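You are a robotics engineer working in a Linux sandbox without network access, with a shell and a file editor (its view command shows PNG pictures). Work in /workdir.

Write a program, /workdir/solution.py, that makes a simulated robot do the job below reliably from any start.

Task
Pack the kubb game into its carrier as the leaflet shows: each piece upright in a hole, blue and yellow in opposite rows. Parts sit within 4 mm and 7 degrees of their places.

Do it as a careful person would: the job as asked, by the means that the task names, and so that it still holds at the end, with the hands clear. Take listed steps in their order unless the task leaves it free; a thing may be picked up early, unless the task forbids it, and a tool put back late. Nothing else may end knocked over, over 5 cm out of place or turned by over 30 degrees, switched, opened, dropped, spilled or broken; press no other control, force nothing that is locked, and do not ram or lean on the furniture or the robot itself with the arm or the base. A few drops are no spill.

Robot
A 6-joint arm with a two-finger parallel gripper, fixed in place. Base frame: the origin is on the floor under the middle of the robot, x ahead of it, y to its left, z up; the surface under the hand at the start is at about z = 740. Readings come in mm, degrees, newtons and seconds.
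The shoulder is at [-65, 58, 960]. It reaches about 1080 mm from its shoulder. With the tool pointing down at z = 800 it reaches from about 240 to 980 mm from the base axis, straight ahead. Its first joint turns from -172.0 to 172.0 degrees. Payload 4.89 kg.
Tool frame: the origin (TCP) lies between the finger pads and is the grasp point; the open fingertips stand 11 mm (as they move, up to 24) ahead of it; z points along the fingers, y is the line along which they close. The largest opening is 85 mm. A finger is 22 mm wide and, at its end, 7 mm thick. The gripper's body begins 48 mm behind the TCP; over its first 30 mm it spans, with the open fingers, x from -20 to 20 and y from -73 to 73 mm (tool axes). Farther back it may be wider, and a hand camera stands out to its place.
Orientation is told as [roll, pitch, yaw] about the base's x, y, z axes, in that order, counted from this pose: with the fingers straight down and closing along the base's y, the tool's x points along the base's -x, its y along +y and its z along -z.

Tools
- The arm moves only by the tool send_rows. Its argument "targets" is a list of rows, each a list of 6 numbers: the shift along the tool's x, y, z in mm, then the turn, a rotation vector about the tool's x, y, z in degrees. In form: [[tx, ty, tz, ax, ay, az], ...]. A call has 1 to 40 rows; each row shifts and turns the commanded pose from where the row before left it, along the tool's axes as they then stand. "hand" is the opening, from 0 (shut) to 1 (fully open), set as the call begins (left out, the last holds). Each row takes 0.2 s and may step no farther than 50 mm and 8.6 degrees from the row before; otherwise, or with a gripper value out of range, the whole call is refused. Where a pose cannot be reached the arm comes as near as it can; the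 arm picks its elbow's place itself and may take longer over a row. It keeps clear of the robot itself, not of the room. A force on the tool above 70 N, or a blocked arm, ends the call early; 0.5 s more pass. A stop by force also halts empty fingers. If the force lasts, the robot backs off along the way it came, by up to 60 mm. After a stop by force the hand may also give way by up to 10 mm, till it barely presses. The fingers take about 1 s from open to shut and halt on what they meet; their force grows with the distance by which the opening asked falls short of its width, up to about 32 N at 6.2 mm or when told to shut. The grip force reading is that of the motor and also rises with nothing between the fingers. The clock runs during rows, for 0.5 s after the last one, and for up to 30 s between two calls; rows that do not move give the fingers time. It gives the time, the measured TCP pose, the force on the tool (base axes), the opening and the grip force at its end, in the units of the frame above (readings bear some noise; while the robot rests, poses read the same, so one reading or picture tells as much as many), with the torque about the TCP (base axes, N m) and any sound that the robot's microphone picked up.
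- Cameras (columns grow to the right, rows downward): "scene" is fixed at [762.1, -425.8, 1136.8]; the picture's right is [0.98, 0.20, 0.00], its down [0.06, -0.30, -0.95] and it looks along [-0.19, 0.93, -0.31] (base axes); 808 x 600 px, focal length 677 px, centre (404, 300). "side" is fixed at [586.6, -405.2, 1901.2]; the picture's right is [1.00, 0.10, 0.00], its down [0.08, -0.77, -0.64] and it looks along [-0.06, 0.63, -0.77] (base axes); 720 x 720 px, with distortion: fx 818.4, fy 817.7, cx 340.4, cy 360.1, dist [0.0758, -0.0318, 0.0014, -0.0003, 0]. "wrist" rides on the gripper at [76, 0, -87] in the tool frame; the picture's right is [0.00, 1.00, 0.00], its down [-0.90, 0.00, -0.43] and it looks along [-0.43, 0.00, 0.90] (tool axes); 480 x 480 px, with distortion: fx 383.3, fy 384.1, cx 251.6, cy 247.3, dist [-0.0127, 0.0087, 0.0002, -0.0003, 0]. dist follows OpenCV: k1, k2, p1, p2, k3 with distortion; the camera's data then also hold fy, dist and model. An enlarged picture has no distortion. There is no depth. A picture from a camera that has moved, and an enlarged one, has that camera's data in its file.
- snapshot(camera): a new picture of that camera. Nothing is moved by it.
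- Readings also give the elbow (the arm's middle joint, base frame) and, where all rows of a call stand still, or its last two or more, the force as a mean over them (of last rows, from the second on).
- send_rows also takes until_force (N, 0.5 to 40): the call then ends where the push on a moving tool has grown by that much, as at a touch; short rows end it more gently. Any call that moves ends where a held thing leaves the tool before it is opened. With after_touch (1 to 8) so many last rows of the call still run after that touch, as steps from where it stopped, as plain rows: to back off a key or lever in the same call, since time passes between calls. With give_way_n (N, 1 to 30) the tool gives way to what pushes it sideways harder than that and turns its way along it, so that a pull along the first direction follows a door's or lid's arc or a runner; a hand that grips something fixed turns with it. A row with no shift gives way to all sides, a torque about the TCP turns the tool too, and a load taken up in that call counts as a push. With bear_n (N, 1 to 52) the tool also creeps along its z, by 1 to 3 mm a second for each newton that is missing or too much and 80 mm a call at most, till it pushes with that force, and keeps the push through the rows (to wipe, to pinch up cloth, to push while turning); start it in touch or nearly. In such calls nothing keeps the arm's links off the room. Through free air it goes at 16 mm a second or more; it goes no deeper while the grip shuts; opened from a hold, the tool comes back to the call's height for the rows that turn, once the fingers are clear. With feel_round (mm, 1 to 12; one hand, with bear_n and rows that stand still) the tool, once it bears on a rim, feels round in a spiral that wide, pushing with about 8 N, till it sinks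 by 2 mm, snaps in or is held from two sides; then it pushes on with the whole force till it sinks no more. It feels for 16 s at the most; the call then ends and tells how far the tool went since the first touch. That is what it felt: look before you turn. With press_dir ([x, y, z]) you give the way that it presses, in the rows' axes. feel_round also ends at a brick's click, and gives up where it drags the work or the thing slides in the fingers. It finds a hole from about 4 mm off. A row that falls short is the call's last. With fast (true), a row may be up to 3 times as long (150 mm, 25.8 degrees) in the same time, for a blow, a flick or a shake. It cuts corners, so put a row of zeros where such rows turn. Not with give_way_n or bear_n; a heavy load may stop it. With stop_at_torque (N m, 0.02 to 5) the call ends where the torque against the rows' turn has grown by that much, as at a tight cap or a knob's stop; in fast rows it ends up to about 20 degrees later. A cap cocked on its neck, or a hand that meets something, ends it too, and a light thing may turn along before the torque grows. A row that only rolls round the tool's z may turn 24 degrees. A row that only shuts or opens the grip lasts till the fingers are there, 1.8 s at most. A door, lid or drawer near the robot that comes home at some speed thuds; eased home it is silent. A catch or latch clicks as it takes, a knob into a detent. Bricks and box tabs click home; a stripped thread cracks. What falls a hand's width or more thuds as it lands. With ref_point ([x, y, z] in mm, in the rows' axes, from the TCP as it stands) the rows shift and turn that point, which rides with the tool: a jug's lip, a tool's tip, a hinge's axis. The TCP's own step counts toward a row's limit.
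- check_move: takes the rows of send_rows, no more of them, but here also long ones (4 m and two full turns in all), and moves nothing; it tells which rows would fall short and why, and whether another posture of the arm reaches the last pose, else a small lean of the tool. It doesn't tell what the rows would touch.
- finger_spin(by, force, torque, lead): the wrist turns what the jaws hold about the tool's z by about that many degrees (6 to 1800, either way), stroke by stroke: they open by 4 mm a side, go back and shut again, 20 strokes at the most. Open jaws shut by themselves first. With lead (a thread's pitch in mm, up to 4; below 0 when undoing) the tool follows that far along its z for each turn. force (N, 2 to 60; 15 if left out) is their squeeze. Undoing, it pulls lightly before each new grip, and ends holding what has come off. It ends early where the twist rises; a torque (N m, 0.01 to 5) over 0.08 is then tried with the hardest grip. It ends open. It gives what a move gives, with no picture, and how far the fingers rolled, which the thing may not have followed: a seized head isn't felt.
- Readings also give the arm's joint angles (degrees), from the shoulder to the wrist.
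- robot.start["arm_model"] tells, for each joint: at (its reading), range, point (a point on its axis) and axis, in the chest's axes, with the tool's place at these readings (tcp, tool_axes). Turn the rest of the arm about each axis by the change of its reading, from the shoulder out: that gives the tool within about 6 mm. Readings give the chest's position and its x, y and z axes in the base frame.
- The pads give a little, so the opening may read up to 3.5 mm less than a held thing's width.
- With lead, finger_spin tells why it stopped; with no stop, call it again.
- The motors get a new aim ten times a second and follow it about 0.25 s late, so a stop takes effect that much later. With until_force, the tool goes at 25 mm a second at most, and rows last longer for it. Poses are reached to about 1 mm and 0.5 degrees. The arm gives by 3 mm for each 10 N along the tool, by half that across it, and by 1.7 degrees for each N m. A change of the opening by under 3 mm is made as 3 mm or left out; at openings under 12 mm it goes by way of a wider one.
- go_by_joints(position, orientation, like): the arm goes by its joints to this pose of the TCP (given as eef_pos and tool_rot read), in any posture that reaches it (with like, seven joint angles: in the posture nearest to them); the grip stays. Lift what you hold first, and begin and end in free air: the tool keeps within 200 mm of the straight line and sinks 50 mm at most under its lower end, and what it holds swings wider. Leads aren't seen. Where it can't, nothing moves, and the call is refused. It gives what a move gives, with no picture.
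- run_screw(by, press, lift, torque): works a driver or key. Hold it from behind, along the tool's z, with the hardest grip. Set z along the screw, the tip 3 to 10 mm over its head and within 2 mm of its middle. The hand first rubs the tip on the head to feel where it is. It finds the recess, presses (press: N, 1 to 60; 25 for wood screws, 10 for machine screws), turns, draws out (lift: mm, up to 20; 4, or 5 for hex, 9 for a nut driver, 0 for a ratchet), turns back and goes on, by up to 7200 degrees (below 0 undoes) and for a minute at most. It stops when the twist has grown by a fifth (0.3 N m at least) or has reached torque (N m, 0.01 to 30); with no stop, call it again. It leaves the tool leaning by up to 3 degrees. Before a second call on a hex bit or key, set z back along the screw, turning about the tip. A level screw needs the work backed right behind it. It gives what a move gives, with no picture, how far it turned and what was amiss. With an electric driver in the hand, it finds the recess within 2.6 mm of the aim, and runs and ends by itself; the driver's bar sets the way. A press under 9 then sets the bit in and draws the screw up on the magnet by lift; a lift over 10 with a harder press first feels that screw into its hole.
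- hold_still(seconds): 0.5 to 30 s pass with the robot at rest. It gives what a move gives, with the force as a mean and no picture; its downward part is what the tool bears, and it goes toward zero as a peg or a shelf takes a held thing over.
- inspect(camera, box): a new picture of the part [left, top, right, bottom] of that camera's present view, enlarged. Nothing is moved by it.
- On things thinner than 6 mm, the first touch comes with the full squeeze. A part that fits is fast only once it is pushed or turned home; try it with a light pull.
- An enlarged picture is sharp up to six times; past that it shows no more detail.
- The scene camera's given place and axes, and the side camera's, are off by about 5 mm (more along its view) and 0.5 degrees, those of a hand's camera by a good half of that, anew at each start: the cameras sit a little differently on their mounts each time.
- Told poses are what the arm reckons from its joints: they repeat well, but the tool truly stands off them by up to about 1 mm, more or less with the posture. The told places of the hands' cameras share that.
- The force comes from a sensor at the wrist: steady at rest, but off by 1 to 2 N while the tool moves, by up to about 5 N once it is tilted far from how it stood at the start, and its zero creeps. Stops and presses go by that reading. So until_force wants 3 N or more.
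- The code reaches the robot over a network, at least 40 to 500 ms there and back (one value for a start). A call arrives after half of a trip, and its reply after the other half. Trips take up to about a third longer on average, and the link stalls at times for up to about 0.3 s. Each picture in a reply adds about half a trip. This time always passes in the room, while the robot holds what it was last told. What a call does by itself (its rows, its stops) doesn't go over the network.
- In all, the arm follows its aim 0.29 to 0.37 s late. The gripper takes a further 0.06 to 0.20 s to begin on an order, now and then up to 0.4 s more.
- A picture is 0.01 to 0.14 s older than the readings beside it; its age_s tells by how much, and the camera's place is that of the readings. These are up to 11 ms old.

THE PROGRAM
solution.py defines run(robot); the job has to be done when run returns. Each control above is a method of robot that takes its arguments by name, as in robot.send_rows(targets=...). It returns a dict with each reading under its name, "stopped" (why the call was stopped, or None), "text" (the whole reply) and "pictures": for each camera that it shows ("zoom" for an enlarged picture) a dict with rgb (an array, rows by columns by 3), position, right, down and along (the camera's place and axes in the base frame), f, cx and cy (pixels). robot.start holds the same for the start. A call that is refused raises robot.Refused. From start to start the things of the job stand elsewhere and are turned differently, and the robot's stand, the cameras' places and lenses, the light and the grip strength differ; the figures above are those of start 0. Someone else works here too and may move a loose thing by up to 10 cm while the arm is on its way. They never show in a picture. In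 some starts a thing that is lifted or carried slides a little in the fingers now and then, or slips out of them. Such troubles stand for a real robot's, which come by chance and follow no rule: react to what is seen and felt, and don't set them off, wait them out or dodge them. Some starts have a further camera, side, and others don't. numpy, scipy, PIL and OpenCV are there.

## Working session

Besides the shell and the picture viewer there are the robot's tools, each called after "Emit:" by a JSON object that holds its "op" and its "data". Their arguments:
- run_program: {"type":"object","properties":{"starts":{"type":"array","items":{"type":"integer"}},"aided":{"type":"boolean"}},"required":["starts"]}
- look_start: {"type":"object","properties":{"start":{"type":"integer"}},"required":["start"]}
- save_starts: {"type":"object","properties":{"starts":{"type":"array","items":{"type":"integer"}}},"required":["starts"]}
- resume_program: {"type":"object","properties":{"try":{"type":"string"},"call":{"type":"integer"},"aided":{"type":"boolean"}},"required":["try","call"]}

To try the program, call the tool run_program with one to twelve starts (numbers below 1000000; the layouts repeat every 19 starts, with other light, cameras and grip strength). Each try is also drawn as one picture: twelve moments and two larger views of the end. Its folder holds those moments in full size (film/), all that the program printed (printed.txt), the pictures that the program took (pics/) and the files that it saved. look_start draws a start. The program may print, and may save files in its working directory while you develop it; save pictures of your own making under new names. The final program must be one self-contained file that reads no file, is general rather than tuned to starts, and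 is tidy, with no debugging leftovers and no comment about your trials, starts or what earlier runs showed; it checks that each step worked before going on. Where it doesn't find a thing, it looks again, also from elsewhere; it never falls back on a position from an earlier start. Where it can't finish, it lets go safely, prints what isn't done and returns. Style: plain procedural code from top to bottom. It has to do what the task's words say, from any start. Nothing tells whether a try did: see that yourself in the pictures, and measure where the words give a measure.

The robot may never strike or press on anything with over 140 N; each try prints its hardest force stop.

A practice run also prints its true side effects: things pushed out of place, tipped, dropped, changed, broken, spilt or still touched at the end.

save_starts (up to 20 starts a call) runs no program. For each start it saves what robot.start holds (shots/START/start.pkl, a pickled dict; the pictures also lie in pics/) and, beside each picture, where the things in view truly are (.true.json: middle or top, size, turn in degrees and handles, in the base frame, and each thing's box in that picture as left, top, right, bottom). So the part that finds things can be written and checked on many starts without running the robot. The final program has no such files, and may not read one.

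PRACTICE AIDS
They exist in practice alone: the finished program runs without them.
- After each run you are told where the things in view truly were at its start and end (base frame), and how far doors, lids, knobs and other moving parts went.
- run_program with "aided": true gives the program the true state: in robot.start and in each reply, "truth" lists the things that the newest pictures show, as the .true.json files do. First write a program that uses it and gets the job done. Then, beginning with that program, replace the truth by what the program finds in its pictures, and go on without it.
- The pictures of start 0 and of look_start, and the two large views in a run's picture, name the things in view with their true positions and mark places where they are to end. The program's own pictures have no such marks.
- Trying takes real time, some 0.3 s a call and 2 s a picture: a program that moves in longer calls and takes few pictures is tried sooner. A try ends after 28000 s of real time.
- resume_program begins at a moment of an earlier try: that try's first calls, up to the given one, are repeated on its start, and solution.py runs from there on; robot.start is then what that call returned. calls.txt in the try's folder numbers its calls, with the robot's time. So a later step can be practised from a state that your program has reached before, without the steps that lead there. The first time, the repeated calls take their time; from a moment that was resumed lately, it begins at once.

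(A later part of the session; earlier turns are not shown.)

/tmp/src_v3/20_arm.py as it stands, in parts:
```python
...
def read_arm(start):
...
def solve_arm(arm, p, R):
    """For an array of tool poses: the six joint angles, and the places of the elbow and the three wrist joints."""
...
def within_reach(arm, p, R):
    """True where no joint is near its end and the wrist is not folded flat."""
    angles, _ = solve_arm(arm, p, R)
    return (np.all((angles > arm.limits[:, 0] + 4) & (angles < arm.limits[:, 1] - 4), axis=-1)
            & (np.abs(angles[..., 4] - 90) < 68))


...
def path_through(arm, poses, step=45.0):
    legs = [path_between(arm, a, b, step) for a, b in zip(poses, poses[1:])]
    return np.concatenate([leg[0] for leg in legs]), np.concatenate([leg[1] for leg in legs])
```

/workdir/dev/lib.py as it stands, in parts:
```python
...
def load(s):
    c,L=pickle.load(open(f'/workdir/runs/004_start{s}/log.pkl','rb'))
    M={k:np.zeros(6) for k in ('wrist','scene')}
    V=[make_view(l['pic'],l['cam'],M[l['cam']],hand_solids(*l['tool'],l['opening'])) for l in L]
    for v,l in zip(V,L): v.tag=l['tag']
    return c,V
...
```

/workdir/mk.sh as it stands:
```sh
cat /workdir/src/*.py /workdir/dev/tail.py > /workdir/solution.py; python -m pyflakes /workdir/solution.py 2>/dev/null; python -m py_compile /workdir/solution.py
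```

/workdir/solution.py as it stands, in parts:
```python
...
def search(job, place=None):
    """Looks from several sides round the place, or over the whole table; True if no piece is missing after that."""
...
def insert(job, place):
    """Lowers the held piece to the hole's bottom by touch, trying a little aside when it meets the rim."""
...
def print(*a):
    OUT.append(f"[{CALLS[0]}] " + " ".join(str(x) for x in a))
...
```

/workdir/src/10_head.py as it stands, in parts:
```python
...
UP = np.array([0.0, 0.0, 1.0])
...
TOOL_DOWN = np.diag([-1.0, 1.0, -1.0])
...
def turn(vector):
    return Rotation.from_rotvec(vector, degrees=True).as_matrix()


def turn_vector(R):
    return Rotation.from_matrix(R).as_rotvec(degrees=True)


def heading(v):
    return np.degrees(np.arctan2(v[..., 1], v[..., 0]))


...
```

View /workdir/runs/015_start201/film.png

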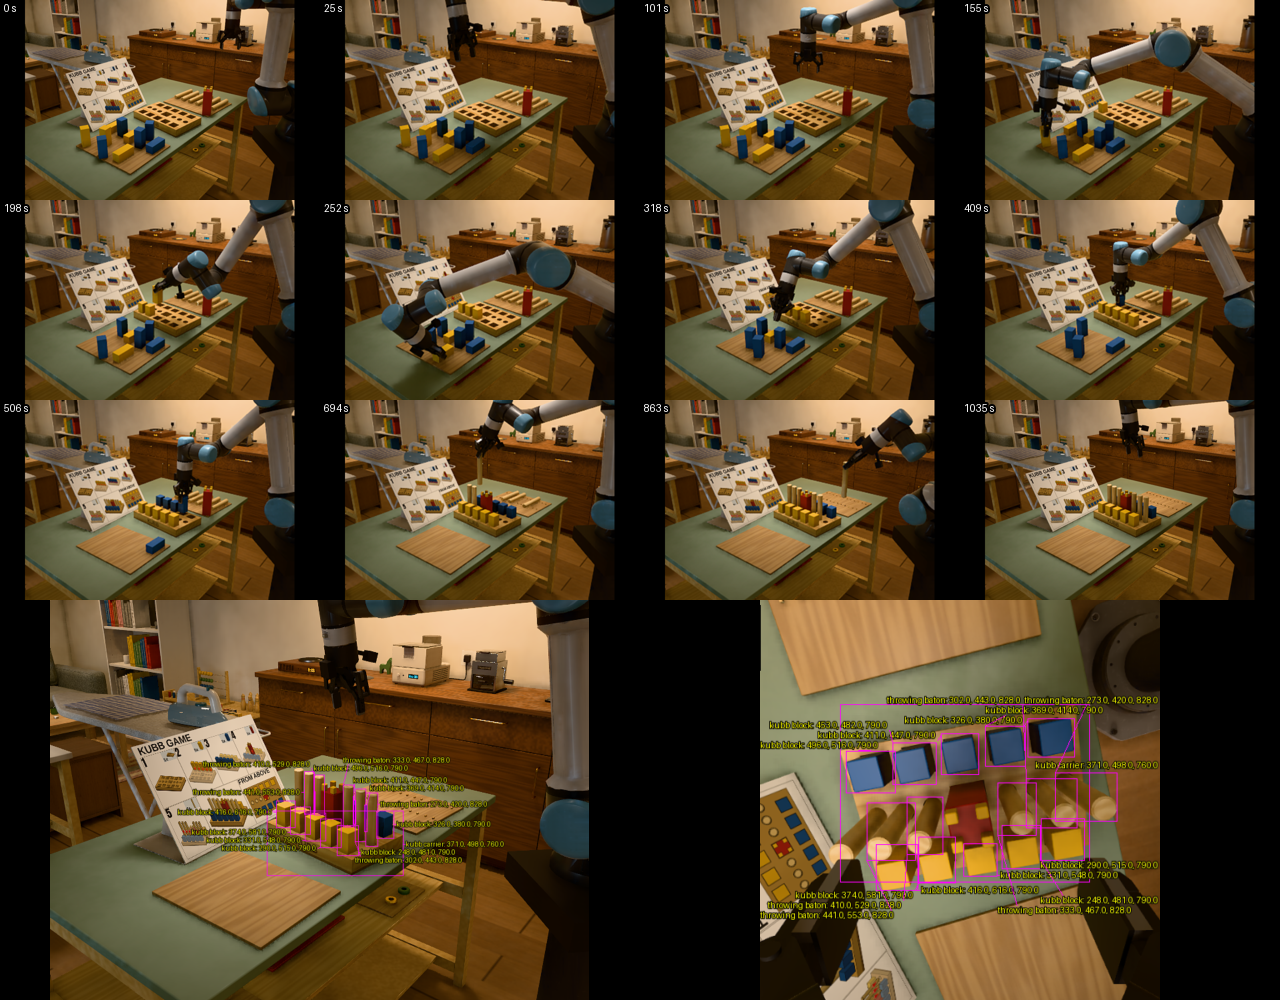

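```bash
cd /workdir/runs/015_start201 && sed -n 3340,3375p texts.txt | cut -c1-220; grep -n "row 15 (row 15" texts.txt; grep -l "meet the robot" ../*/texts.txt; grep -h "out of reach" ../*/texts.txt | sed 's/[0-9.]\+/N/g' | sort | uniq -c; cat /workdir/dev/tail.py
```

```text
torque: [0.04, 0.04, -0.03]
opening: 23.5
grasp_force: 43.4
joint angles: [-3.3, 44.8, 0.0, 73.9, 83.8, 59.5, 35.5]
elbow: [359.1, -9.9, 1261.2]
joints allow a turn about the tool's z of: [140.0, -210.0]
chest position: [0.3, -0.1, 959.9]
chest axes: [[1.0, 0.0, 0.0], [0.0, 1.0, 0.0], [0.0, 0.0, 1.0]]
[411] send_rows 21 {}
time_s: 811.9
eef_pos: [236.4, 332.6, 1087.0]
tool_rot: [3.2, -44.1, 50.7]
contact_force: [-1.6, 1.3, -0.5]
torque: [-0.17, -0.13, -0.21]
opening: 23.5
grasp_force: 43.8
joint angles: [27.8, -45.0, 0.0, 144.6, 140.4, 71.3, -17.1]
elbow: [-208.9, -134.1, 1260.0]
out of reach, approached as far as the arm can: row 18 (row 18: the arm would meet the robot's body; short by 9.0 mm and 2.0 degrees)
joints allow a turn about the tool's z of: [190.0, -150.0]
chest position: [0.3, -0.1, 959.9]
chest axes: [[1.0, 0.0001, 0.0], [-0.0001, 1.0, 0.0], [0.0, 0.0, 1.0]]
[414] send_rows 4 {}
time_s: 814.1
eef_pos: [236.5, 332.6, 1086.9]
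tool_rot: [3.2, -44.1, 50.6]
contact_force: [-1.6, 1.1, 0.0]
torque: [-0.2, -0.11, -0.21]
opening: 23.5
grasp_force: 44.0
joint angles: [27.8, -45.0, 0.0, 144.6, 140.4, 71.3, -17.1]
elbow: [-208.9, -134.1, 1260.0]
out of reach, approached as far as the arm can: row 1 (row 1: the arm would meet the robot's body; short by 20.0 mm and 1.0 degrees)
joints allow a turn about the tool's z of: [190.0, -150.0]
chest position: [0.3, -0.1, 959.9]
chest axes: [[1.0, 0.0, 0.0], [0.0, 1.0, 0.0], [0.0, 0.0, 1.0]]
4001:out of reach, approached as far as the arm can: row 15 (row 15: the arm would meet the robot's body; short by 17.0 mm and 5.0 degrees)
../015_start201/texts.txt
     17 out of reach, approached as far as the arm can: row N (row N: the arm would meet the robot's body; short by N mm and N degrees)


DEBUG = True
import pickle, copy, time, traceback
CALLS = [0]; NOTES = []; OUT = []; SHORT = []
_print = print
def print(*a):
    OUT.append(f"[{CALLS[0]}] " + " ".join(str(x) for x in a))
_mv = make_view
def make_view(*a):
    v = _mv(*a); v.call = CALLS[0]; VIEWS[v.call] = (v.camera, v.blockers); return v
VIEWS = {}
def note(tag, job, views, piece=None):
    d = {k: v for k, v in vars(job).items() if k not in ("robot", "whole_view", "reading")}
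    d["reading"] = {k: v for k, v in job.reading.items() if k != "pictures"}
    NOTES.append(copy.deepcopy((tag, CALLS[0], d, [v.call for v in views], piece, {c: v.mount for c, v in job.whole_view.items()})))
class Spy:
    def __init__(s, r): s.r = r; s.start = r.start; s.Refused = r.Refused
    def __getattr__(s, n):
        def f(**k):
            CALLS[0] += 1; r = getattr(s.r, n)(**k)
            if n != "inspect":
                extra = {a: b for a, b in r.items() if a not in ("stopped", "text", "time_s", "eef_pos", "tool_rot", "contact_force", "torque", "opening", "grasp_force", "joint angles", "elbow", "pictures", "chest position", "chest axes", "truth")}
                if (r["stopped"] and "until_force" not in k) or any(not a.startswith(("mean", "joints allow", "stopped in")) for a in extra): print("  !!", r["stopped"], extra, r["opening"], r["eef_pos"])
                TEXTS.append(f"[{CALLS[0]}] {n} {len(k.get('targets', []))} { {a: b for a, b in k.items() if a != 'targets'} }\n{r['text']}")
            return r
        return f
TEXTS = []
_run = run
def run(robot):
    np.set_printoptions(suppress=True)
    t0 = time.process_time()
    try: _run(Spy(robot))
    except Exception: print("CRASH", traceback.format_exc()[-700:])
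    open("log.txt", "w").write("\n".join(OUT) + "\n"); open("texts.txt", "w").write("\n".join(TEXTS))
    pickle.dump((NOTES, VIEWS), open("notes.pkl", "wb"))
    _print("calls", CALLS[0], "cpu", round(time.process_time() - t0), OUT[-1][-300:])
```

```bash
cd /workdir && sed -n 3990,4002p runs/015_start201/texts.txt | cut -c1-200; cat src/10_head.py src/20_arm.py > solution.py; cat >> solution.py <<'EOF'
import pickle
def run(robot):
    arm = read_arm(robot.start); rng = np.random.default_rng(1)
    R0 = Rotation.from_euler("xyz", robot.start["tool_rot"], degrees=True).as_matrix() @ TOOL_DOWN
    p0 = np.array(robot.start["eef_pos"], float)
    out = []
    while len(out) < 300:
        b = heading(p0 - arm.shoulder) + rng.uniform(-30, 30)
        p1 = arm.shoulder * [1, 1, 0] + turn(b * UP) @ [rng.uniform(180, 480), 0, rng.uniform(760, 1250)]
        R1 = turn(turn(rng.uniform(0, 360) * UP) @ [rng.uniform(0, 65), 0, 0]) @ turn(rng.uniform(0, 360) * UP) @ TOOL_DOWN
        P, RR = path_through(arm, [(p0, R0), (p1, R1)], 25)
        if len(P) > 40 or not within_reach(arm, P, RR).all() or solve_arm(arm, P, RR)[0][:, 2].max() < 120: continue
        rows = []; p, R = p0, R0
        for q, S in zip(P, RR):
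            rows.append(np.r_[(q - p) @ R, turn_vector(R.T @ S)].tolist()); p, R = q, S
        r = robot.check_move(targets=rows)
        out.append((P, RR, r["text"]))
    pickle.dump((arm, out), open("probe.pkl", "wb"))
    for o in out[:5]: print(o[2][:300])
EOF
```

```text
chest axes: [[1.0, 0.0, 0.0], [0.0, 1.0, 0.0], [0.0, 0.0, 1.0]]
[477] send_rows 18 {}
time_s: 1004.1
eef_pos: [297.4, 399.2, 1061.4]
tool_rot: [-15.4, -44.4, 68.2]
contact_force: [-1.8, 1.0, 0.6]
torque: [-0.2, -0.09, -0.22]
opening: 23.5
grasp_force: 44.4
joint angles: [39.7, -19.1, 0.0, 140.8, 167.9, 84.9, -20.0]
elbow: [-52.0, -83.9, 1361.9]
out of reach, approached as far as the arm can: row 15 (row 15: the arm would meet the robot's body; short by 17.0 mm and 5.0 degrees)
joints allow a turn about the tool's z of: [190.0, -150.0]
```

Emit:
{"op": "run_program", "data": {"starts": [201], "aided": true}}

```text
start 201: the program ran to its end; ended at 53 s after 300 calls; force stops 0; side effects: none; picture: runs/016_start201/film.png
truly, at the start (base frame, mm): kubb carrier middle [371.0, 498.0, 760.0], turned 39.0 degrees; kubb block middle [97.0, 580.0, 766.0], turned 163.0 degrees; kubb block middle [123.0, 643.0, 790.0], turned 146.0 degrees; kubb block middle [230.0, 718.0, 790.0], turned -50.0 degrees; kubb block middle [67.0, 793.0, 790.0], turned 101.0 degrees; kubb block middle [182.0, 598.0, 790.0], turned -14.0 degrees; kubb block middle [152.0, 787.0, 790.0], turned -126.0 degrees; kubb block middle [274.0, 765.0, 766.0], turned 163.0 degrees; kubb block middle [52.0, 712.0, 766.0], turned 163.0 degrees; kubb block middle [186.0, 672.0, 766.0], turned 163.0 degrees; kubb block middle [163.0, 873.0, 790.0], turned -73.0 degrees; throwing baton middle [514.0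, 173.0, 760.0], turned -139.0 degrees; throwing baton middle [554.0, 208.0, 760.0], turned -139.0 degrees; throwing baton middle [593.0, 242.0, 760.0], turned -139.0 degrees; throwing baton middle [632.0, 276.0, 760.0], turned -139.0 degrees; throwing baton middle [671.0, 310.0, 760.0], turned -139.0 degrees
truly, at the end (base frame, mm): kubb carrier middle [371.0, 498.0, 760.0], turned 39.0 degrees; kubb block middle [97.0, 580.0, 766.0], turned 163.0 degrees; kubb block middle [123.0, 643.0, 790.0], turned 146.0 degrees; kubb block middle [230.0, 718.0, 790.0], turned -50.0 degrees; kubb block middle [67.0, 793.0, 790.0], turned 101.0 degrees; kubb block middle [182.0, 598.0, 790.0], turned -14.0 degrees; kubb block middle [152.0, 787.0, 790.0], turned -126.0 degrees; kubb block middle [274.0, 765.0, 766.0], turned 163.0 degrees; kubb block middle [52.0, 712.0, 766.0], turned 163.0 degrees; kubb block middle [186.0, 672.0, 766.0], turned 163.0 degrees; kubb block middle [163.0, 873.0, 790.0], turned -73.0 degrees; throwing baton middle [514.0, 173.0, 760.0], turned -139.0 degrees; throwing baton middle [554.0, 208.0, 760.0], turned -139.0 degrees; throwing baton middle [593.0, 242.0, 760.0], turned -139.0 degrees; throwing baton middle [632.0, 276.0, 760.0], turned -139.0 degrees; throwing baton middle [671.0, 310.0, 760.0], turned -139.0 degrees
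every row is in reach
every row is in reach
every row is in reach
would fall short: row 10, 11, 12 (row 10: the arm can't take that pose from this posture; short by 3.0 mm and 1.0 degrees; no clear posture reaches the last pose from here; it does with the tool turned by [-21.0, 16.0, -15.0] degrees about the base axes)
would fall short: row 20, 21, 22, 23, 24, 25, 26 (row 20: the arm can't take that pose from this posture; short by 13.0 mm and 4.0 degrees; no clear posture reaches the last pose from here; it does with the tool turned by [-14.0, 14.0, -22.0] degrees about the base axes)
```

```bash
cd /workdir && sh mk.sh; cat > dev/t30.py <<'EOF'
import sys,re,pickle; sys.path.insert(0,'/workdir')
import solution as S, numpy as np
np.set_printoptions(suppress=True,linewidth=160)
arm,out=pickle.load(open('/workdir/runs/016_start201/probe.pkl','rb'))
good=[];bad=[]
from collections import Counter
why=Counter()
for P,R,t in out:
    m=re.search(r'\(row (\d+): ([^;]*)',t)
    n=int(m.group(1))-1 if m else len(P)
    if m: why[m.group(2)]+=1; bad.append((P[n],R[n]))
    good+=list(zip(P[:n],R[:n]))
print(why,len(good),len(bad))
ga=S.solve_arm(arm,np.array([g[0] for g in good]),np.array([g[1] for g in good]))[0]
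ba=S.solve_arm(arm,np.array([g[0] for g in bad]),np.array([g[1] for g in bad]))[0]
pickle.dump((arm,good,bad),open('/tmp/gb.pkl','wb'))
import cv2
im=np.full((500,1000,3),255,np.uint8)
for a,c in ((ga,(0,160,0)),(ba,(0,0,255))):
    for q in a:
        cv2.circle(im,(int((q[2]-100)*7),int(490-(q[3]+10)*2.5)),2,c,-1)
        cv2.circle(im,(500+int((q[2]-100)*7),int(490-(q[4]+10)*2.5)),2,c,-1)
for b in range(110,170,10):
    for o in (0,500): cv2.putText(im,str(b),(o+(b-100)*7-12,495),0,.4,(0,0,0)); cv2.line(im,(o+(b-100)*7,0),(o+(b-100)*7,480),(200,200,200))
for n in range(0,181,30): cv2.putText(im,str(n),(0,int(490-(n+10)*2.5)),0,.4,(0,0,0))
cv2.imwrite('/workdir/pics/a.jpg',im)
EOF
python dev/t30.py
```

```text
Counter({"the arm would meet the robot's body": 22, "the arm can't take that pose from this posture": 9}) 6621 31
```

View /workdir/pics/a.jpg

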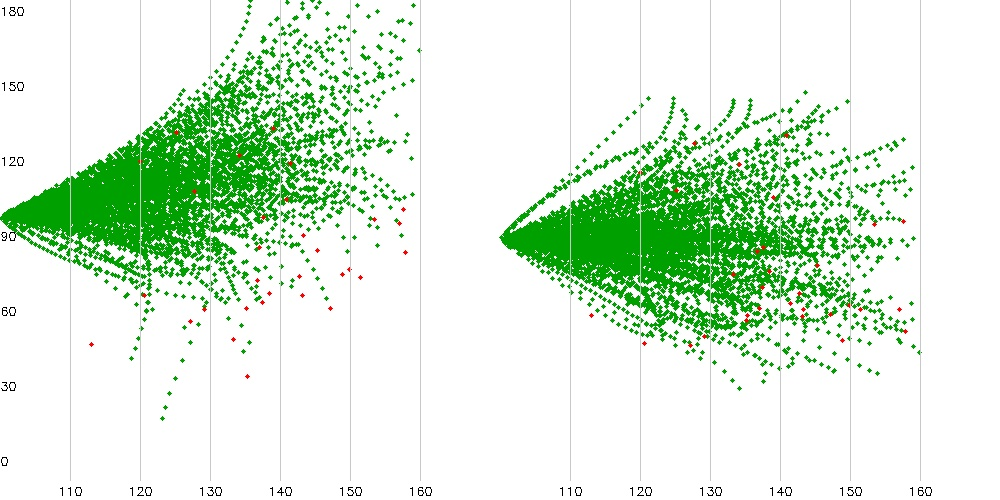

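```bash
cd /workdir && cat > dev/t31.py <<'EOF'
import sys,re,pickle; sys.path.insert(0,'/workdir')
import solution as S, numpy as np
from scipy.spatial.transform import Rotation
np.set_printoptions(suppress=True,linewidth=200,precision=0)
arm,out=pickle.load(open('/workdir/runs/016_start201/probe.pkl','rb'))
print(arm.shoulder, arm.limits.ravel())
def desc(p,R):
    a,j=S.solve_arm(arm,p,R); j=np.vstack([j,p])-arm.shoulder
    return a, np.c_[np.hypot(j[:,0],j[:,1]),j[:,2]][1:].ravel()
for p,r in (([236.4, 332.6, 1087.0],[3.2, -44.1, 50.7]),([297.4, 399.2, 1061.4],[-15.4, -44.4, 68.2]),([235.8, 331.7, 1057.3],[3.2, -44.1, 50.7])):
    print('REAL',*desc(np.array(p),Rotation.from_euler('xyz',r,degrees=True).as_matrix()@S.TOOL_DOWN))
L=[]
for P,R,t in out:
    m=re.search(r'\(row (\d+): ([^;]*); short by ([\d.]+)',t)
    if m:
        n=int(m.group(1))-1; L.append((m.group(2)[8:18],m.group(3),n,*desc(P[n],R[n])))
for l in sorted(L,key=lambda l:l[0]): print(*l)
EOF
python dev/t31.py
```

```text
[ 60.  -0. 960.] [-170.  170.  -95.  112.    2.  164.  -66.  273. -170.  170. -175.  175.]
REAL [ 28. -45. 145. 140.  71. -17.] [ 86. 235. 159. 235. 210. 301. 376. 127.]
REAL [ 40. -19. 141. 168.  85. -20.] [194. 196. 236. 196. 296. 268. 464. 102.]
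REAL [ 28. -44. 149. 146.  71. -17.] [ 84. 206. 158. 206. 209. 271. 375.  97.]
can't take 3.0 9 [-68. -80. 135.  63.  58. -41.] [ 99. 296. 165. 296. 132. 310. 263. 108.]
can't take 13.0 19 [ -56.  -84.  143.   92.   62. -125.] [ 87. 244. 141. 244. 113. 297. 254. 117.]
can't take 4.0 12 [-41. -78. 138.  99.  87. -52.] [ 77. 287. 151. 287. 130. 350. 209. 163.]
can't take 12.0 21 [-62. -75. 127.  57.  48.  26.] [101. 350. 153. 350. 117. 358. 280. 180.]
can't take 6.0 10 [-80. -70. 121.  68.  48. -88.] [ 96. 394. 159. 394. 127. 423. 292. 250.]
can't take 10.0 24 [-45. -76. 129.  62.  52.  59.] [ 99. 338. 157. 338. 123. 353. 275. 166.]
can't take 6.0 13 [-44. -76. 142. 121.  64. -42.] [ 57. 265. 138. 265. 126. 347. 293. 224.]
can't take 3.0 23 [-45. -80. 137.  87.  63.  59.] [ 87. 287. 156. 287. 129. 336. 263. 149.]
can't take 13.0 13 [-71. -66. 113.  48.  60. -18.] [101. 440. 154. 440. 118. 442. 240. 233.]
would meet 18.0 10 [ 36. -26. 125. 133. 110.  60.] [199. 320. 240. 320. 312. 376. 412. 188.]
would meet 8.0 34 [-62. -53. 147.  63.  60.  79.] [ 51. 227. 144. 227. 191. 175. 255.  -4.]
would meet 8.0 27 [ 31. -35. 128. 110. 129. -90.] [146. 329. 198. 329. 277. 359. 297. 178.]
would meet 6.0 34 [-62. -39. 138.  65.  71.  80.] [118. 273. 179. 273. 243. 218. 227.  27.]
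would meet 18.0 12 [-44. -65. 138.  69.  78. -94.] [  9. 291. 134. 291. 162. 282. 199.  47.]
would meet 11.0 15 [-75. -54. 135.  35.  60. -40.] [ 41. 309. 140. 309. 174. 238. 258.  91.]
would meet 8.0 32 [-60. -60. 158.  85.  53.  76.] [ 21. 159. 136. 159. 179. 136. 288. -54.]
would meet 10.0 13 [-52. -55. 133.  50.  76. -85.] [ 34. 323. 138. 323. 181. 276. 193.  68.]
would meet 4.0 14 [ 30. -32. 120. 121. 117.  73.] [164. 375. 212. 375. 282. 430. 368. 251.]
would meet 13.0 17 [-43. -47. 143.  68.  59.  16.] [ 81. 247. 156. 247. 215. 199. 266.  16.]
would meet 25.0 11 [-30. -65. 157.  97.  62. -45.] [  5. 165. 134. 165. 170. 174. 276. -40.]
would meet 5.0 35 [ -10.  -80.  158.  102.   98. -170.] [ 36. 158. 139. 158. 145. 200. 186. -18.]
would meet 7.0 14 [ 32. -31. 139. 135. 107. -31.] [153. 243. 203. 243. 277. 288. 352.  81.]
would meet 6.0 39 [-45. -82. 153.  98.  96. 129.] [ 50. 183. 143. 183. 140. 229. 183.  14.]
would meet 18.0 12 [ 37. -28. 134. 124. 120.  75.] [179. 265. 224. 265. 305. 294. 337.  95.]
would meet 8.0 21 [-49. -86. 143.  75.  69.  44.] [ 95. 245. 162. 245. 131. 276. 231.  62.]
would meet 12.0 14 [ -55.  -73.  145.   86.   80. -118.] [ 34. 242. 138. 242. 148. 267. 213.  35.]
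would meet 13.0 12 [-50. -69. 152.  75.  62. -99.] [  7. 203. 134. 203. 163. 189. 255. -22.]
would meet 14.0 17 [ -43.  -37.  137.   74.   85. -116.] [131. 273. 188. 273. 259. 229. 192.  12.]
would meet 7.0 9 [-64. -81. 149.  76.  50. -49.] [ 55. 215. 145. 215. 141. 228. 298.  44.]
would meet 10.0 29 [-42. -67. 150.  78.  64.  86.] [  4. 214. 134. 214. 165. 207. 254. -10.]
would meet 14.0 17 [ 35. -51. 141. 106. 132.  90.] [ 60. 268. 147. 268. 205. 297. 209. 125.]
```

```bash
cd /workdir && ls shots | tr '\n' ' ' | head -c 600; echo; python - <<'EOF'
import pickle,glob,numpy as np
np.set_printoptions(suppress=True,linewidth=200,precision=0)
for s in list(range(19))+[106,125,144,163,201]:
    try: d=pickle.load(open(f'/workdir/shots/{s}/start.pkl','rb'))
    except Exception as e: continue
    print(s,s%19,np.array(d['arm_model']['point'][0])+d['chest position'],np.array(d['eef_pos']),{c:np.array(p['position']) for c,p in d['pictures'].items() if c!='wrist'})
EOF
ls runs/016_start201/pics runs/016_start201/film | head -30
```

```text
0 1 10 100 101 102 103 104 105 106 107 108 109 11 110 111 112 113 114 115 116 117 118 119 12 120 121 122 123 124 125 126 127 128 129 13 130 131 132 133 134 135 136 137 138 139 14 140 141 142 143 144 145 146 147 148 149 15 150 151 152 153 154 155 156 157 158 159 16 160 161 162 163 164 165 166 167 168 169 17 170 171 172 173 174 175 176 177 178 18 2 3 35 4 5 6 7 8 9 
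0 0 [ 60.  -0. 960.] [ 192.  602. 1055.] {'scene': array([ 762., -426., 1137.]), 'side': array([ 587., -405., 1901.])}
1 1 [ 60.   0. 960.] [ 560.   31. 1058.] {'scene': array([ 468., -585., 1178.]), 'side': array([-162.,  860., 1544.])}
2 2 [ 60.   0. 960.] [ 395.  310. 1094.] {'scene': array([ 803., -348., 1233.]), 'side': array([-421.,  457., 1546.])}
3 3 [ 60.   0. 960.] [ 325.  438. 1021.] {'scene': array([ 657., -456., 1071.]), 'side': array([ 693., -158., 1625.])}
4 4 [ 60.   0. 960.] [ 558.   55. 1020.] {'scene': array([ 740., -502., 1156.]), 'side': array([-262.,  556., 1647.])}
5 5 [ 60.   0. 960.] [ 486.  413. 1085.] {'scene': array([ 572., -276., 1299.]), 'side': array([-388.,  814., 1888.])}
6 6 [ 60.  -0. 960.] [ 213.  413. 1081.] {'scene': array([ 624., -799., 1269.]), 'side': array([ 898., -208., 1510.])}
7 7 [ 60.   0. 960.] [ 137.  552. 1072.] {'scene': array([ 791., -405., 1264.]), 'side': array([ 674., -486., 1848.])}
8 8 [ 60.   0. 960.] [502. -23. 992.] {'scene': array([1014., -406., 1205.]), 'side': array([-203.,  635., 1593.])}
9 9 [ 60.   0. 960.] [ 185.  529. 1092.] {'scene': array([1150., -524., 1412.]), 'side': array([ 598., -450., 1838.])}
10 10 [ 60.  -0. 960.] [ 536.   52. 1038.] {'scene': array([ 854., -833., 1267.]), 'side': array([ 574., -164., 1745.])}
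11 11 [ 60.   0. 960.] [ 355.  378. 1025.] {'scene': array([ 766., -331., 1229.]), 'side': array([-408.,  426., 1548.])}
12 12 [ 60.   0. 960.] [ 248.  400. 1036.] {'scene': array([-882.,  528., 1392.]), 'side': array([-266.,  781., 1615.])}
13 13 [ 60.   0. 960.] [ 305.  363. 1098.] {'scene': array([ 901., -563., 1448.]), 'side': array([ 644.,   -3., 1698.])}
14 14 [ 60.   0. 960.] [ 118.  625. 1063.] {'scene': array([ 368., -523., 1104.]), 'side': array([ 431., -236., 1660.])}
15 15 [ 60.   0. 960.] [ 189.  464. 1056.] {'scene': array([ 304., -364., 1287.]), 'side': array([-429.,  712., 1522.])}
16 16 [ 60.  -0. 960.] [ 297.  561. 1067.] {'scene': array([ 932., -215., 1280.]), 'side': array([ -14.,  983., 1684.])}
17 17 [ 60.   0. 960.] [ 195.  546. 1060.] {'scene': array([ 818., -239., 1294.]), 'side': array([ 498., -331., 1879.])}
18 18 [ 60.  -0. 960.] [ 518.  305. 1054.] {'scene': array([-733.,  548., 1436.]), 'side': array([-818.,  479., 2055.])}
106 11 [ 60.  -0. 960.] [595. 120. 996.] {'scene': array([-941.,  671., 1184.]), 'side': array([-299.,  604., 1647.])}
125 11 [ 60.   0. 960.] [ 120.  512. 1087.] {'scene': array([1035., -584., 1256.]), 'side': array([ 572., -107., 1661.])}
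144 11 [ 60.   0. 960.] [ 121.  552. 1029.] {'scene': array([ 394., -423., 1284.]), 'side': array([ 476., -384., 1916.])}
163 11 [ 60.   0. 960.] [ 391.  216. 1065.] {'scene': array([ 730., -371., 1162.]), 'side': array([-336.,  545., 1622.])}
runs/016_start201/film:
00_0s.png
01_5s.png
02_10s.png
03_15s.png
04_20s.png
05_26s.png
06_31s.png
07_36s.png
08_41s.png
09_46s.png
10_51s.png
11_53s.png

runs/016_start201/pics:
000_scene.json
000_scene.png
000_side.json
000_side.png
000_wrist.json
000_wrist.png
```

```bash
cd /workdir && grep -h -o '"position": *\[[^]]*\]' runs/016_start201/pics/000_s*.json; python - <<'EOF'
import json
for c in ('scene','side'): print(json.load(open(f'/workdir/runs/016_start201/pics/000_{c}.json'))['position'])
EOF
cat > dev/t32.py <<'EOF'
import sys,re,pickle; sys.path.insert(0,'/workdir')
import solution as S, numpy as np
from scipy.spatial.transform import Rotation
np.set_printoptions(suppress=True,linewidth=200,precision=0)
arm,good,bad=pickle.load(open('/tmp/gb.pkl','rb'))
for p,r in (([236.4, 332.6, 1087.0],[3.2, -44.1, 50.7]),([297.4, 399.2, 1061.4],[-15.4, -44.4, 68.2]),([235.8, 331.7, 1057.3],[3.2, -44.1, 50.7])):
    bad.append((np.array(p),Rotation.from_euler('xyz',r,degrees=True).as_matrix()@S.TOOL_DOWN))
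ga,gj=S.solve_arm(arm,np.array([g[0] for g in good]),np.array([g[1] for g in good]))
print('swing range',ga[:,0].min(),ga[:,0].max())
for p,R in bad:
    a,j=S.solve_arm(arm,p,R)
    if a[0]>0: print(a,j.ravel(),p)
m=ga[:,0]>25
print(m.sum()); i=np.argsort(ga[m][:,1])[:12]; print(np.c_[ga[m][i],gj[m][i].reshape(-1,12)])
EOF
python dev/t32.py
```

```text
"position": [-892.3, 674.4, 1361.5]
"position": [-901.5, 610.3, 2113.2]
[-892.3, 674.4, 1361.5]
[-901.5, 610.3, 2113.2]
swing range -131.39369541627246 49.660973483738864
[ 36. -26. 125. 133. 110.  60.] [ -92. -111. 1341.  221.  117. 1280.  142.  225. 1280.  209.  274. 1336.] [ 360.  283. 1148.]
[ 31. -35. 128. 110. 129. -90.] [-149. -127. 1307.  185.   76. 1289.  116.  190. 1289.  198.  240. 1318.] [ 323.  139. 1138.]
[ 30. -32. 120. 121. 117.  73.] [-136. -115. 1319.  202.   83. 1335.  135.  198. 1335.  207.  240. 1390.] [ 365.  206. 1211.]
[ 32. -31. 139. 135. 107. -31.] [-127. -115. 1324.  191.   80. 1203.  120.  194. 1203.  196.  241. 1248.] [ 322.  235. 1041.]
[ 37. -28. 134. 124. 120.  75.] [ -98. -117. 1337.  204.  107. 1224.  124.  214. 1224.  201.  271. 1254.] [ 323.  211. 1055.]
[ 35. -51. 141. 106. 132.  90.] [-212. -191. 1225.  109.   34. 1228.   32.  144. 1228.  111.  199. 1257.] [ 246.   96. 1085.]
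[ 28. -45. 145. 140.  71. -17.] [-206. -141. 1260.  136.   40. 1195.   73.  159. 1195.  140.  194. 1261.] [ 236.  333. 1087.]
[ 40. -19. 141. 168.  85. -20.] [ -47.  -89. 1361.  210.  124. 1156.  124.  227. 1156.  177.  271. 1228.] [ 297.  399. 1061.]
[ 28. -44. 149. 146.  71. -17.] [-200. -137. 1266.  135.   39. 1166.   73.  158. 1166.  140.  193. 1231.] [ 236.  332. 1057.]
95
[[  29.  -67.  149.  137.  117. -146. -283. -188. 1126.   58.   -1. 1178.   -7.  116. 1178.   45.  144. 1259.]
 [  30.  -50.  140.  110.  128.   81. -222. -162. 1233.  118.   33. 1230.   52.  149. 1230.  133.  196. 1264.]
 [  25.  -48.  139.  112.  124.   73. -226. -135. 1244.  129.   32. 1234.   72.  154. 1234.  156.  193. 1270.]
 [  26.  -40.  124.   86.  125. -125. -183. -121. 1287.  166.   52. 1325.  107.  173. 1325.  196.  217. 1329.]
 [  29.  -35.  127.  110.  127.  -88. -150. -118. 1310.  191.   73. 1290.  126.  190. 1290.  209.  237. 1320.]
 [  27.  -34.  127.  111.  125.  -86. -150. -109. 1313.  198.   71. 1291.  136.  190. 1291.  221.  233. 1322.]
 [  25.  -33.  127.  112.  123.  -83. -149.  -99. 1316.  204.   68. 1293.  147.  189. 1293.  233.  230. 1324.]
 [  26.  -33.  158.  152.  117.  141. -147. -100. 1317.  143.   40. 1093.   85.  160. 1093.  165.  199. 1139.]
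 [  28.  -32.  159.  154.  119.  148. -141. -108. 1318.  137.   41. 1086.   74.  159. 1086.  152.  201. 1131.]
 [  26.  -32.  123.  105.  112.   -9. -144. -101. 1319.  207.   73. 1315.  148.  193. 1315.  234.  236. 1340.]
 [  27.  -32.  120.  121.  113.   68. -138.  -99. 1322.  212.   76. 1336.  152.  196. 1336.  227.  233. 1389.]
 [  28.  -31.  122.  137.  106.  -47. -131. -101. 1326.  216.   82. 1315.  153.  200. 1315.  216.  233. 1386.]]
```

View /workdir/runs/016_start201/pics/000_side.png

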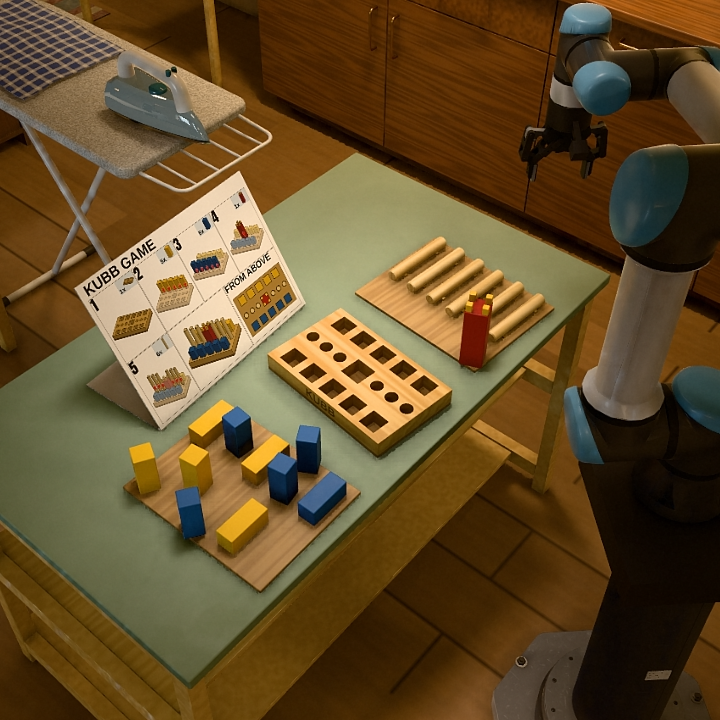

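```bash
cd /workdir && cat src/10_head.py src/20_arm.py > solution.py; cat >> solution.py <<'EOF'
import pickle
def run(robot):
    arm = read_arm(robot.start); rng = np.random.default_rng(2)
    R0 = Rotation.from_euler("xyz", robot.start["tool_rot"], degrees=True).as_matrix() @ TOOL_DOWN
    p0 = np.array(robot.start["eef_pos"], float)
    out = []
    def pose(lo, hi):
        p1 = arm.shoulder * [1, 1, 0] + turn(rng.uniform(-20, 130) * UP) @ [rng.uniform(lo, hi), 0, rng.uniform(760, 1400)]
        R1 = turn(turn(rng.uniform(0, 360) * UP) @ [rng.uniform(0, 65), 0, 0]) @ turn(rng.uniform(0, 360) * UP) @ TOOL_DOWN
        return p1, R1
    while len(out) < 900:
        P, RR = path_through(arm, [(p0, R0), pose(350, 800), pose(200, 550)], 35)
        if len(P) > 40 or not within_reach(arm, P, RR).all(): continue
        rows = []; p, R = p0, R0
        for q, S in zip(P, RR):
            rows.append(np.r_[(q - p) @ R, turn_vector(R.T @ S)].tolist()); p, R = q, S
        r = robot.check_move(targets=rows)
        out.append((P, RR, r["text"]))
    pickle.dump((arm, out), open("probe.pkl", "wb"))
    print(sum("short" in o[2] for o in out), list(r))
EOF
```

```text
(no output)
```

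Emit:
{"op": "run_program", "data": {"starts": [201,14], "aided": true}}

```text
start 201: the program ran to its end; ended at 162 s after 900 calls; force stops 0; side effects: none; picture: runs/017_start201/film.png
truly, at the start (base frame, mm): kubb carrier middle [371.0, 498.0, 760.0], turned 39.0 degrees; kubb block middle [97.0, 580.0, 766.0], turned 163.0 degrees; kubb block middle [123.0, 643.0, 790.0], turned 146.0 degrees; kubb block middle [230.0, 718.0, 790.0], turned -50.0 degrees; kubb block middle [67.0, 793.0, 790.0], turned 101.0 degrees; kubb block middle [182.0, 598.0, 790.0], turned -14.0 degrees; kubb block middle [152.0, 787.0, 790.0], turned -126.0 degrees; kubb block middle [274.0, 765.0, 766.0], turned 163.0 degrees; kubb block middle [52.0, 712.0, 766.0], turned 163.0 degrees; kubb block middle [186.0, 672.0, 766.0], turned 163.0 degrees; kubb block middle [163.0, 873.0, 790.0], turned -73.0 degrees; throwing baton middle [514.0, 173.0, 760.0], turned -139.0 degrees; throwing baton middle [554.0, 208.0, 760.0], turned -139.0 degrees; throwing baton middle [593.0, 242.0, 760.0], turned -139.0 degrees; throwing baton middle [632.0, 276.0, 760.0], turned -139.0 degrees; throwing baton middle [671.0, 310.0, 760.0], turned -139.0 degrees
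truly, at the end (base frame, mm): kubb carrier middle [371.0, 498.0, 760.0], turned 39.0 degrees; kubb block middle [97.0, 580.0, 766.0], turned 163.0 degrees; kubb block middle [123.0, 643.0, 790.0], turned 146.0 degrees; kubb block middle [230.0, 718.0, 790.0], turned -50.0 degrees; kubb block middle [67.0, 793.0, 790.0], turned 101.0 degrees; kubb block middle [182.0, 598.0, 790.0], turned -14.0 degrees; kubb block middle [152.0, 787.0, 790.0], turned -126.0 degrees; kubb block middle [274.0, 765.0, 766.0], turned 163.0 degrees; kubb block middle [52.0, 712.0, 766.0], turned 163.0 degrees; kubb block middle [186.0, 672.0, 766.0], turned 163.0 degrees; kubb block middle [163.0, 873.0, 790.0], turned -73.0 degrees; throwing baton middle [514.0, 173.0, 760.0], turned -139.0 degrees; throwing baton middle [554.0, 208.0, 760.0], turned -139.0 degrees; throwing baton middle [593.0, 242.0, 760.0], turned -139.0 degrees; throwing baton middle [632.0, 276.0, 760.0], turned -139.0 degrees; throwing baton middle [671.0, 310.0, 760.0], turned -139.0 degrees
300 ['stopped', 'text', 'every row is in reach', 'truth', 'pictures']

start 14: the program ran to its end; ended at 53 s after 900 calls; force stops 0; side effects: none; picture: runs/017_start14/film.png
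truly, at the start (base frame, mm): kubb carrier middle [597.0, 484.0, 760.0], turned -119.0 degrees; kubb block middle [312.0, 598.0, 766.0], turned -5.0 degrees; kubb block middle [317.0, 776.0, 790.0], turned -55.0 degrees; kubb block middle [439.0, 758.0, 790.0], turned 117.0 degrees; kubb block middle [173.0, 704.0, 790.0], turned 59.0 degrees; kubb block middle [397.0, 603.0, 790.0], turned 165.0 degrees; kubb block middle [363.0, 820.0, 790.0], turned -43.0 degrees; kubb block middle [495.0, 776.0, 766.0], turned -5.0 degrees; kubb block middle [271.0, 731.0, 766.0], turned -5.0 degrees; kubb block middle [404.0, 687.0, 766.0], turned -5.0 degrees; kubb block middle [415.0, 857.0, 790.0], turned -70.0 degrees; throwing baton middle [754.0, 163.0, 760.0], turned -133.0 degrees; throwing baton middle [790.0, 201.0, 760.0], turned -133.0 degrees; throwing baton middle [825.0, 239.0, 760.0], turned -133.0 degrees; throwing baton middle [861.0, 277.0, 760.0], turned -133.0 degrees; throwing baton middle [897.0, 314.0, 760.0], turned -133.0 degrees
truly, at the end (base frame, mm): kubb carrier middle [597.0, 484.0, 760.0], turned -119.0 degrees; kubb block middle [312.0, 598.0, 766.0], turned -5.0 degrees; kubb block middle [317.0, 776.0, 790.0], turned -55.0 degrees; kubb block middle [439.0, 758.0, 790.0], turned 117.0 degrees; kubb block middle [173.0, 704.0, 790.0], turned 59.0 degrees; kubb block middle [397.0, 603.0, 790.0], turned 165.0 degrees; kubb block middle [363.0, 820.0, 790.0], turned -43.0 degrees; kubb block middle [495.0, 776.0, 766.0], turned -5.0 degrees; kubb block middle [271.0, 731.0, 766.0], turned -5.0 degrees; kubb block middle [404.0, 687.0, 766.0], turned -5.0 degrees; kubb block middle [415.0, 857.0, 790.0], turned -70.0 degrees; throwing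 baton middle [754.0, 163.0, 760.0], turned -133.0 degrees; throwing baton middle [790.0, 201.0, 760.0], turned -133.0 degrees; throwing baton middle [825.0, 239.0, 760.0], turned -133.0 degrees; throwing baton middle [861.0, 277.0, 760.0], turned -133.0 degrees; throwing baton middle [897.0, 314.0, 760.0], turned -133.0 degrees
324 ['stopped', 'text', 'every row is in reach', 'truth', 'pictures']
```

```bash
cd /workdir && sh mk.sh; cat > dev/t33.py <<'EOF'
import sys,re,pickle; sys.path.insert(0,'/workdir')
import solution as S, numpy as np, cv2
np.set_printoptions(suppress=True,linewidth=160)
from collections import Counter
def load(run):
    arm,out=pickle.load(open(f'/workdir/runs/{run}/probe.pkl','rb'))
    good=[];bad=[];why=[]
    for P,R,t in out:
        m=re.search(r'\(row (\d+): ([^;]*)',t)
        n=int(m.group(1))-1 if m else len(P)
        if m: why.append(m.group(2)); bad.append((P[n],R[n]))
        good+=list(zip(P[:n],R[:n]))
    f=lambda L:(np.array([g[0] for g in L]),np.array([g[1] for g in L]))
    return arm,f(good),f(bad),why
if __name__=='__main__':
    im=np.full((900,1000,3),255,np.uint8)
    for k,run in enumerate(('017_start201','017_start14')):
        arm,good,bad,why=load(run); print(Counter(why),len(good[0]))
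        for (p,R),c,r in ((good,(0,160,0),0),(bad,(0,0,255),2)):
            j=S.solve_arm(arm,p,R)[1][:,2]
            for q in j:
                cv2.circle(im,(int(200+q[0]*.4),k*450+int(340-q[1]*.4)),r,c,-1)
                if q[1]>100: cv2.circle(im,(700+int(q[0]*.4),k*450+int(400-(q[2]-800)*.4)),r,c,-1)
        for v in range(-400,701,200):
            cv2.putText(im,str(v),(int(190+v*.4),k*450+440),0,.35,(0,0,0)); cv2.putText(im,str(v),(int(690+v*.4),k*450+440),0,.35,(0,0,0))
            cv2.putText(im,str(v),(0,k*450+int(340-v*.4)),0,.35,(0,0,0)); cv2.putText(im,str(v+1200),(500,k*450+int(400-(v+400)*.4)),0,.35,(0,0,0))
    cv2.imwrite('/workdir/pics/a.png',im)
EOF
python dev/t33.py
```

```text
Counter({"the arm would meet the robot's body": 288, "the arm can't take that pose from this posture": 12}) 25018
Counter({"the arm would meet the robot's body": 318, "the arm can't take that pose from this posture": 6}) 24924
```

View /workdir/pics/a.png

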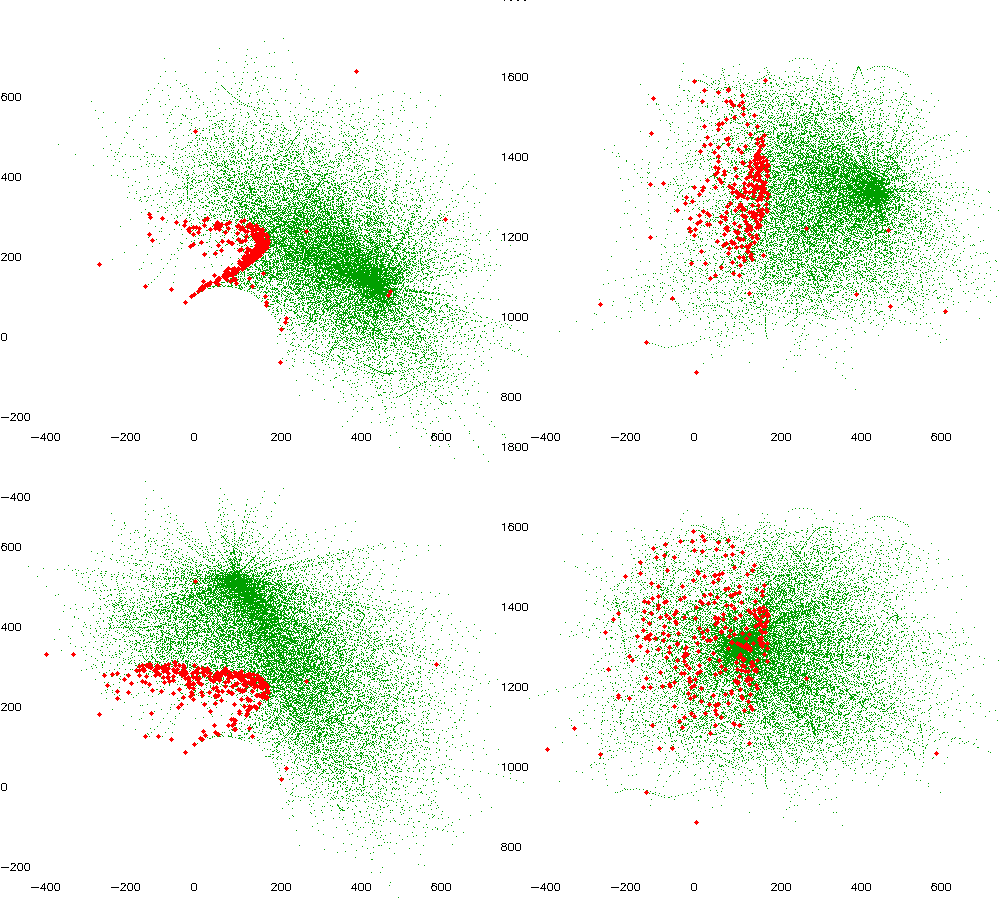

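```bash
cd /workdir && cat > dev/t34.py <<'EOF'
import sys; sys.path.insert(0,'/workdir/dev')
from t33 import *
np.set_printoptions(precision=0)
for run in ('016_start201','017_start201','017_start14'):
    arm,good,bad,why=load(run)
    def ok(p,R):
        a,j=S.solve_arm(arm,p,R); m=j[:,2]-arm.shoulder
        return S.within_reach(arm,p,R)&(np.hypot(np.maximum(m[:,0]-50,0),np.maximum(np.abs(m[:,1])-240,0))>90)
    print(run,ok(*good).mean().round(2),ok(*bad).sum())
    for i in np.flatnonzero(ok(*bad)):
        a,j=S.solve_arm(arm,bad[0][i],bad[1][i]); q=np.vstack([j,bad[0][i]])-arm.shoulder
        print(why[i][8:18],a,q[2],np.c_[np.hypot(q[:,0],q[:,1]),q[:,2]][1:].ravel())
EOF
python dev/t34.py
```

```text
016_start201 0.94 5
would meet [-62. -53. 147.  63.  60.  79.] [142.  18. 227.] [ 51. 227. 144. 227. 191. 175. 255.  -4.]
would meet [-62. -39. 138.  65.  71.  80.] [174. -42. 273.] [118. 273. 179. 273. 243. 218. 227.  27.]
would meet [-75. -54. 135.  35.  60. -40.] [140.  -5. 309.] [ 41. 309. 140. 309. 174. 238. 258.  91.]
would meet [-43. -47. 143.  68.  59.  16.] [151.  43. 247.] [ 81. 247. 156. 247. 215. 199. 266.  16.]
would meet [ -43.  -37.  137.   74.   85. -116.] [188.   9. 273.] [131. 273. 188. 273. 259. 229. 192.  12.]
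017_start201 0.92 10
would meet [ 30.  -6. 119. 110. 147.  42.] [207. 272. 269.] [315. 269. 342. 269. 436. 263. 413. 132.]
would meet [ 83.  52. 102. 172. 149.  64.] [-71. 522. -91.] [ 509.  -91.  527.  -91.  619.  -60.  647. -181.]
would meet [  -2.   24.  119.  162.  152. -140.] [416. 122.  74.] [412.  74. 433.  74. 524. 106. 549.  -3.]
can't take [-108.  -49.   85.   10.   46.   -4.] [154.  44. 594.] [ 90. 594. 160. 594. 132. 550. 310. 393.]
would meet [ 16.  46.  81. 121. 150.  47.] [554. 302.  62.] [617.  62. 631.  62. 728.  51. 707. -68.]
would meet [ -84.  -48.  147.   62.   57. -106.] [141. -56. 226.] [ 70. 226. 151. 226. 202. 168. 269.   4.]
would meet [-55. -48. 154.  86.  54. -36.] [144.  27. 177.] [ 60. 177. 147. 177. 205. 144. 292. -40.]
would meet [-35. -40. 149.  90.  79. -11.] [156.  54. 196.] [ 97. 196. 165. 196. 233. 162. 213. -61.]
would meet [ 54.  59.  49.  78. 150.  73.] [330. 672. 104.] [737. 104. 749. 104. 834.  54. 766. -51.]
would meet [ -3.   6. 108. 101. 151.  39.] [410. 111. 265.] [403. 265. 425. 265. 518. 243. 481. 127.]
017_start14 0.92 7
would meet [ 30.  -6. 119. 110. 147.  42.] [207. 272. 269.] [315. 269. 342. 269. 436. 263. 413. 131.]
would meet [ 83.  52. 102. 172. 149.  64.] [-71. 522. -91.] [ 509.  -91.  527.  -91.  619.  -61.  647. -181.]
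would meet [ 18.  42.  84. 118. 148.  49.] [530. 315.  82.] [602.  82. 616.  82. 713.  67. 685. -61.]
would meet [129.  35.  96. 114. 141. 101.] [-443.  339.   91.] [542.  91. 558.  91. 651.  62. 595. -83.]
would meet [-55. -48. 154.  87.  54. -36.] [144.  27. 177.] [ 60. 177. 147. 177. 205. 144. 292. -40.]
would meet [-35. -40. 149.  90.  79. -11.] [156.  54. 196.] [ 97. 196. 165. 196. 233. 162. 213. -61.]
would meet [123.  25. 103. 131. 146.  47.] [-376.  339.  143.] [488. 143. 507. 143. 603. 149. 599.  15.]
```

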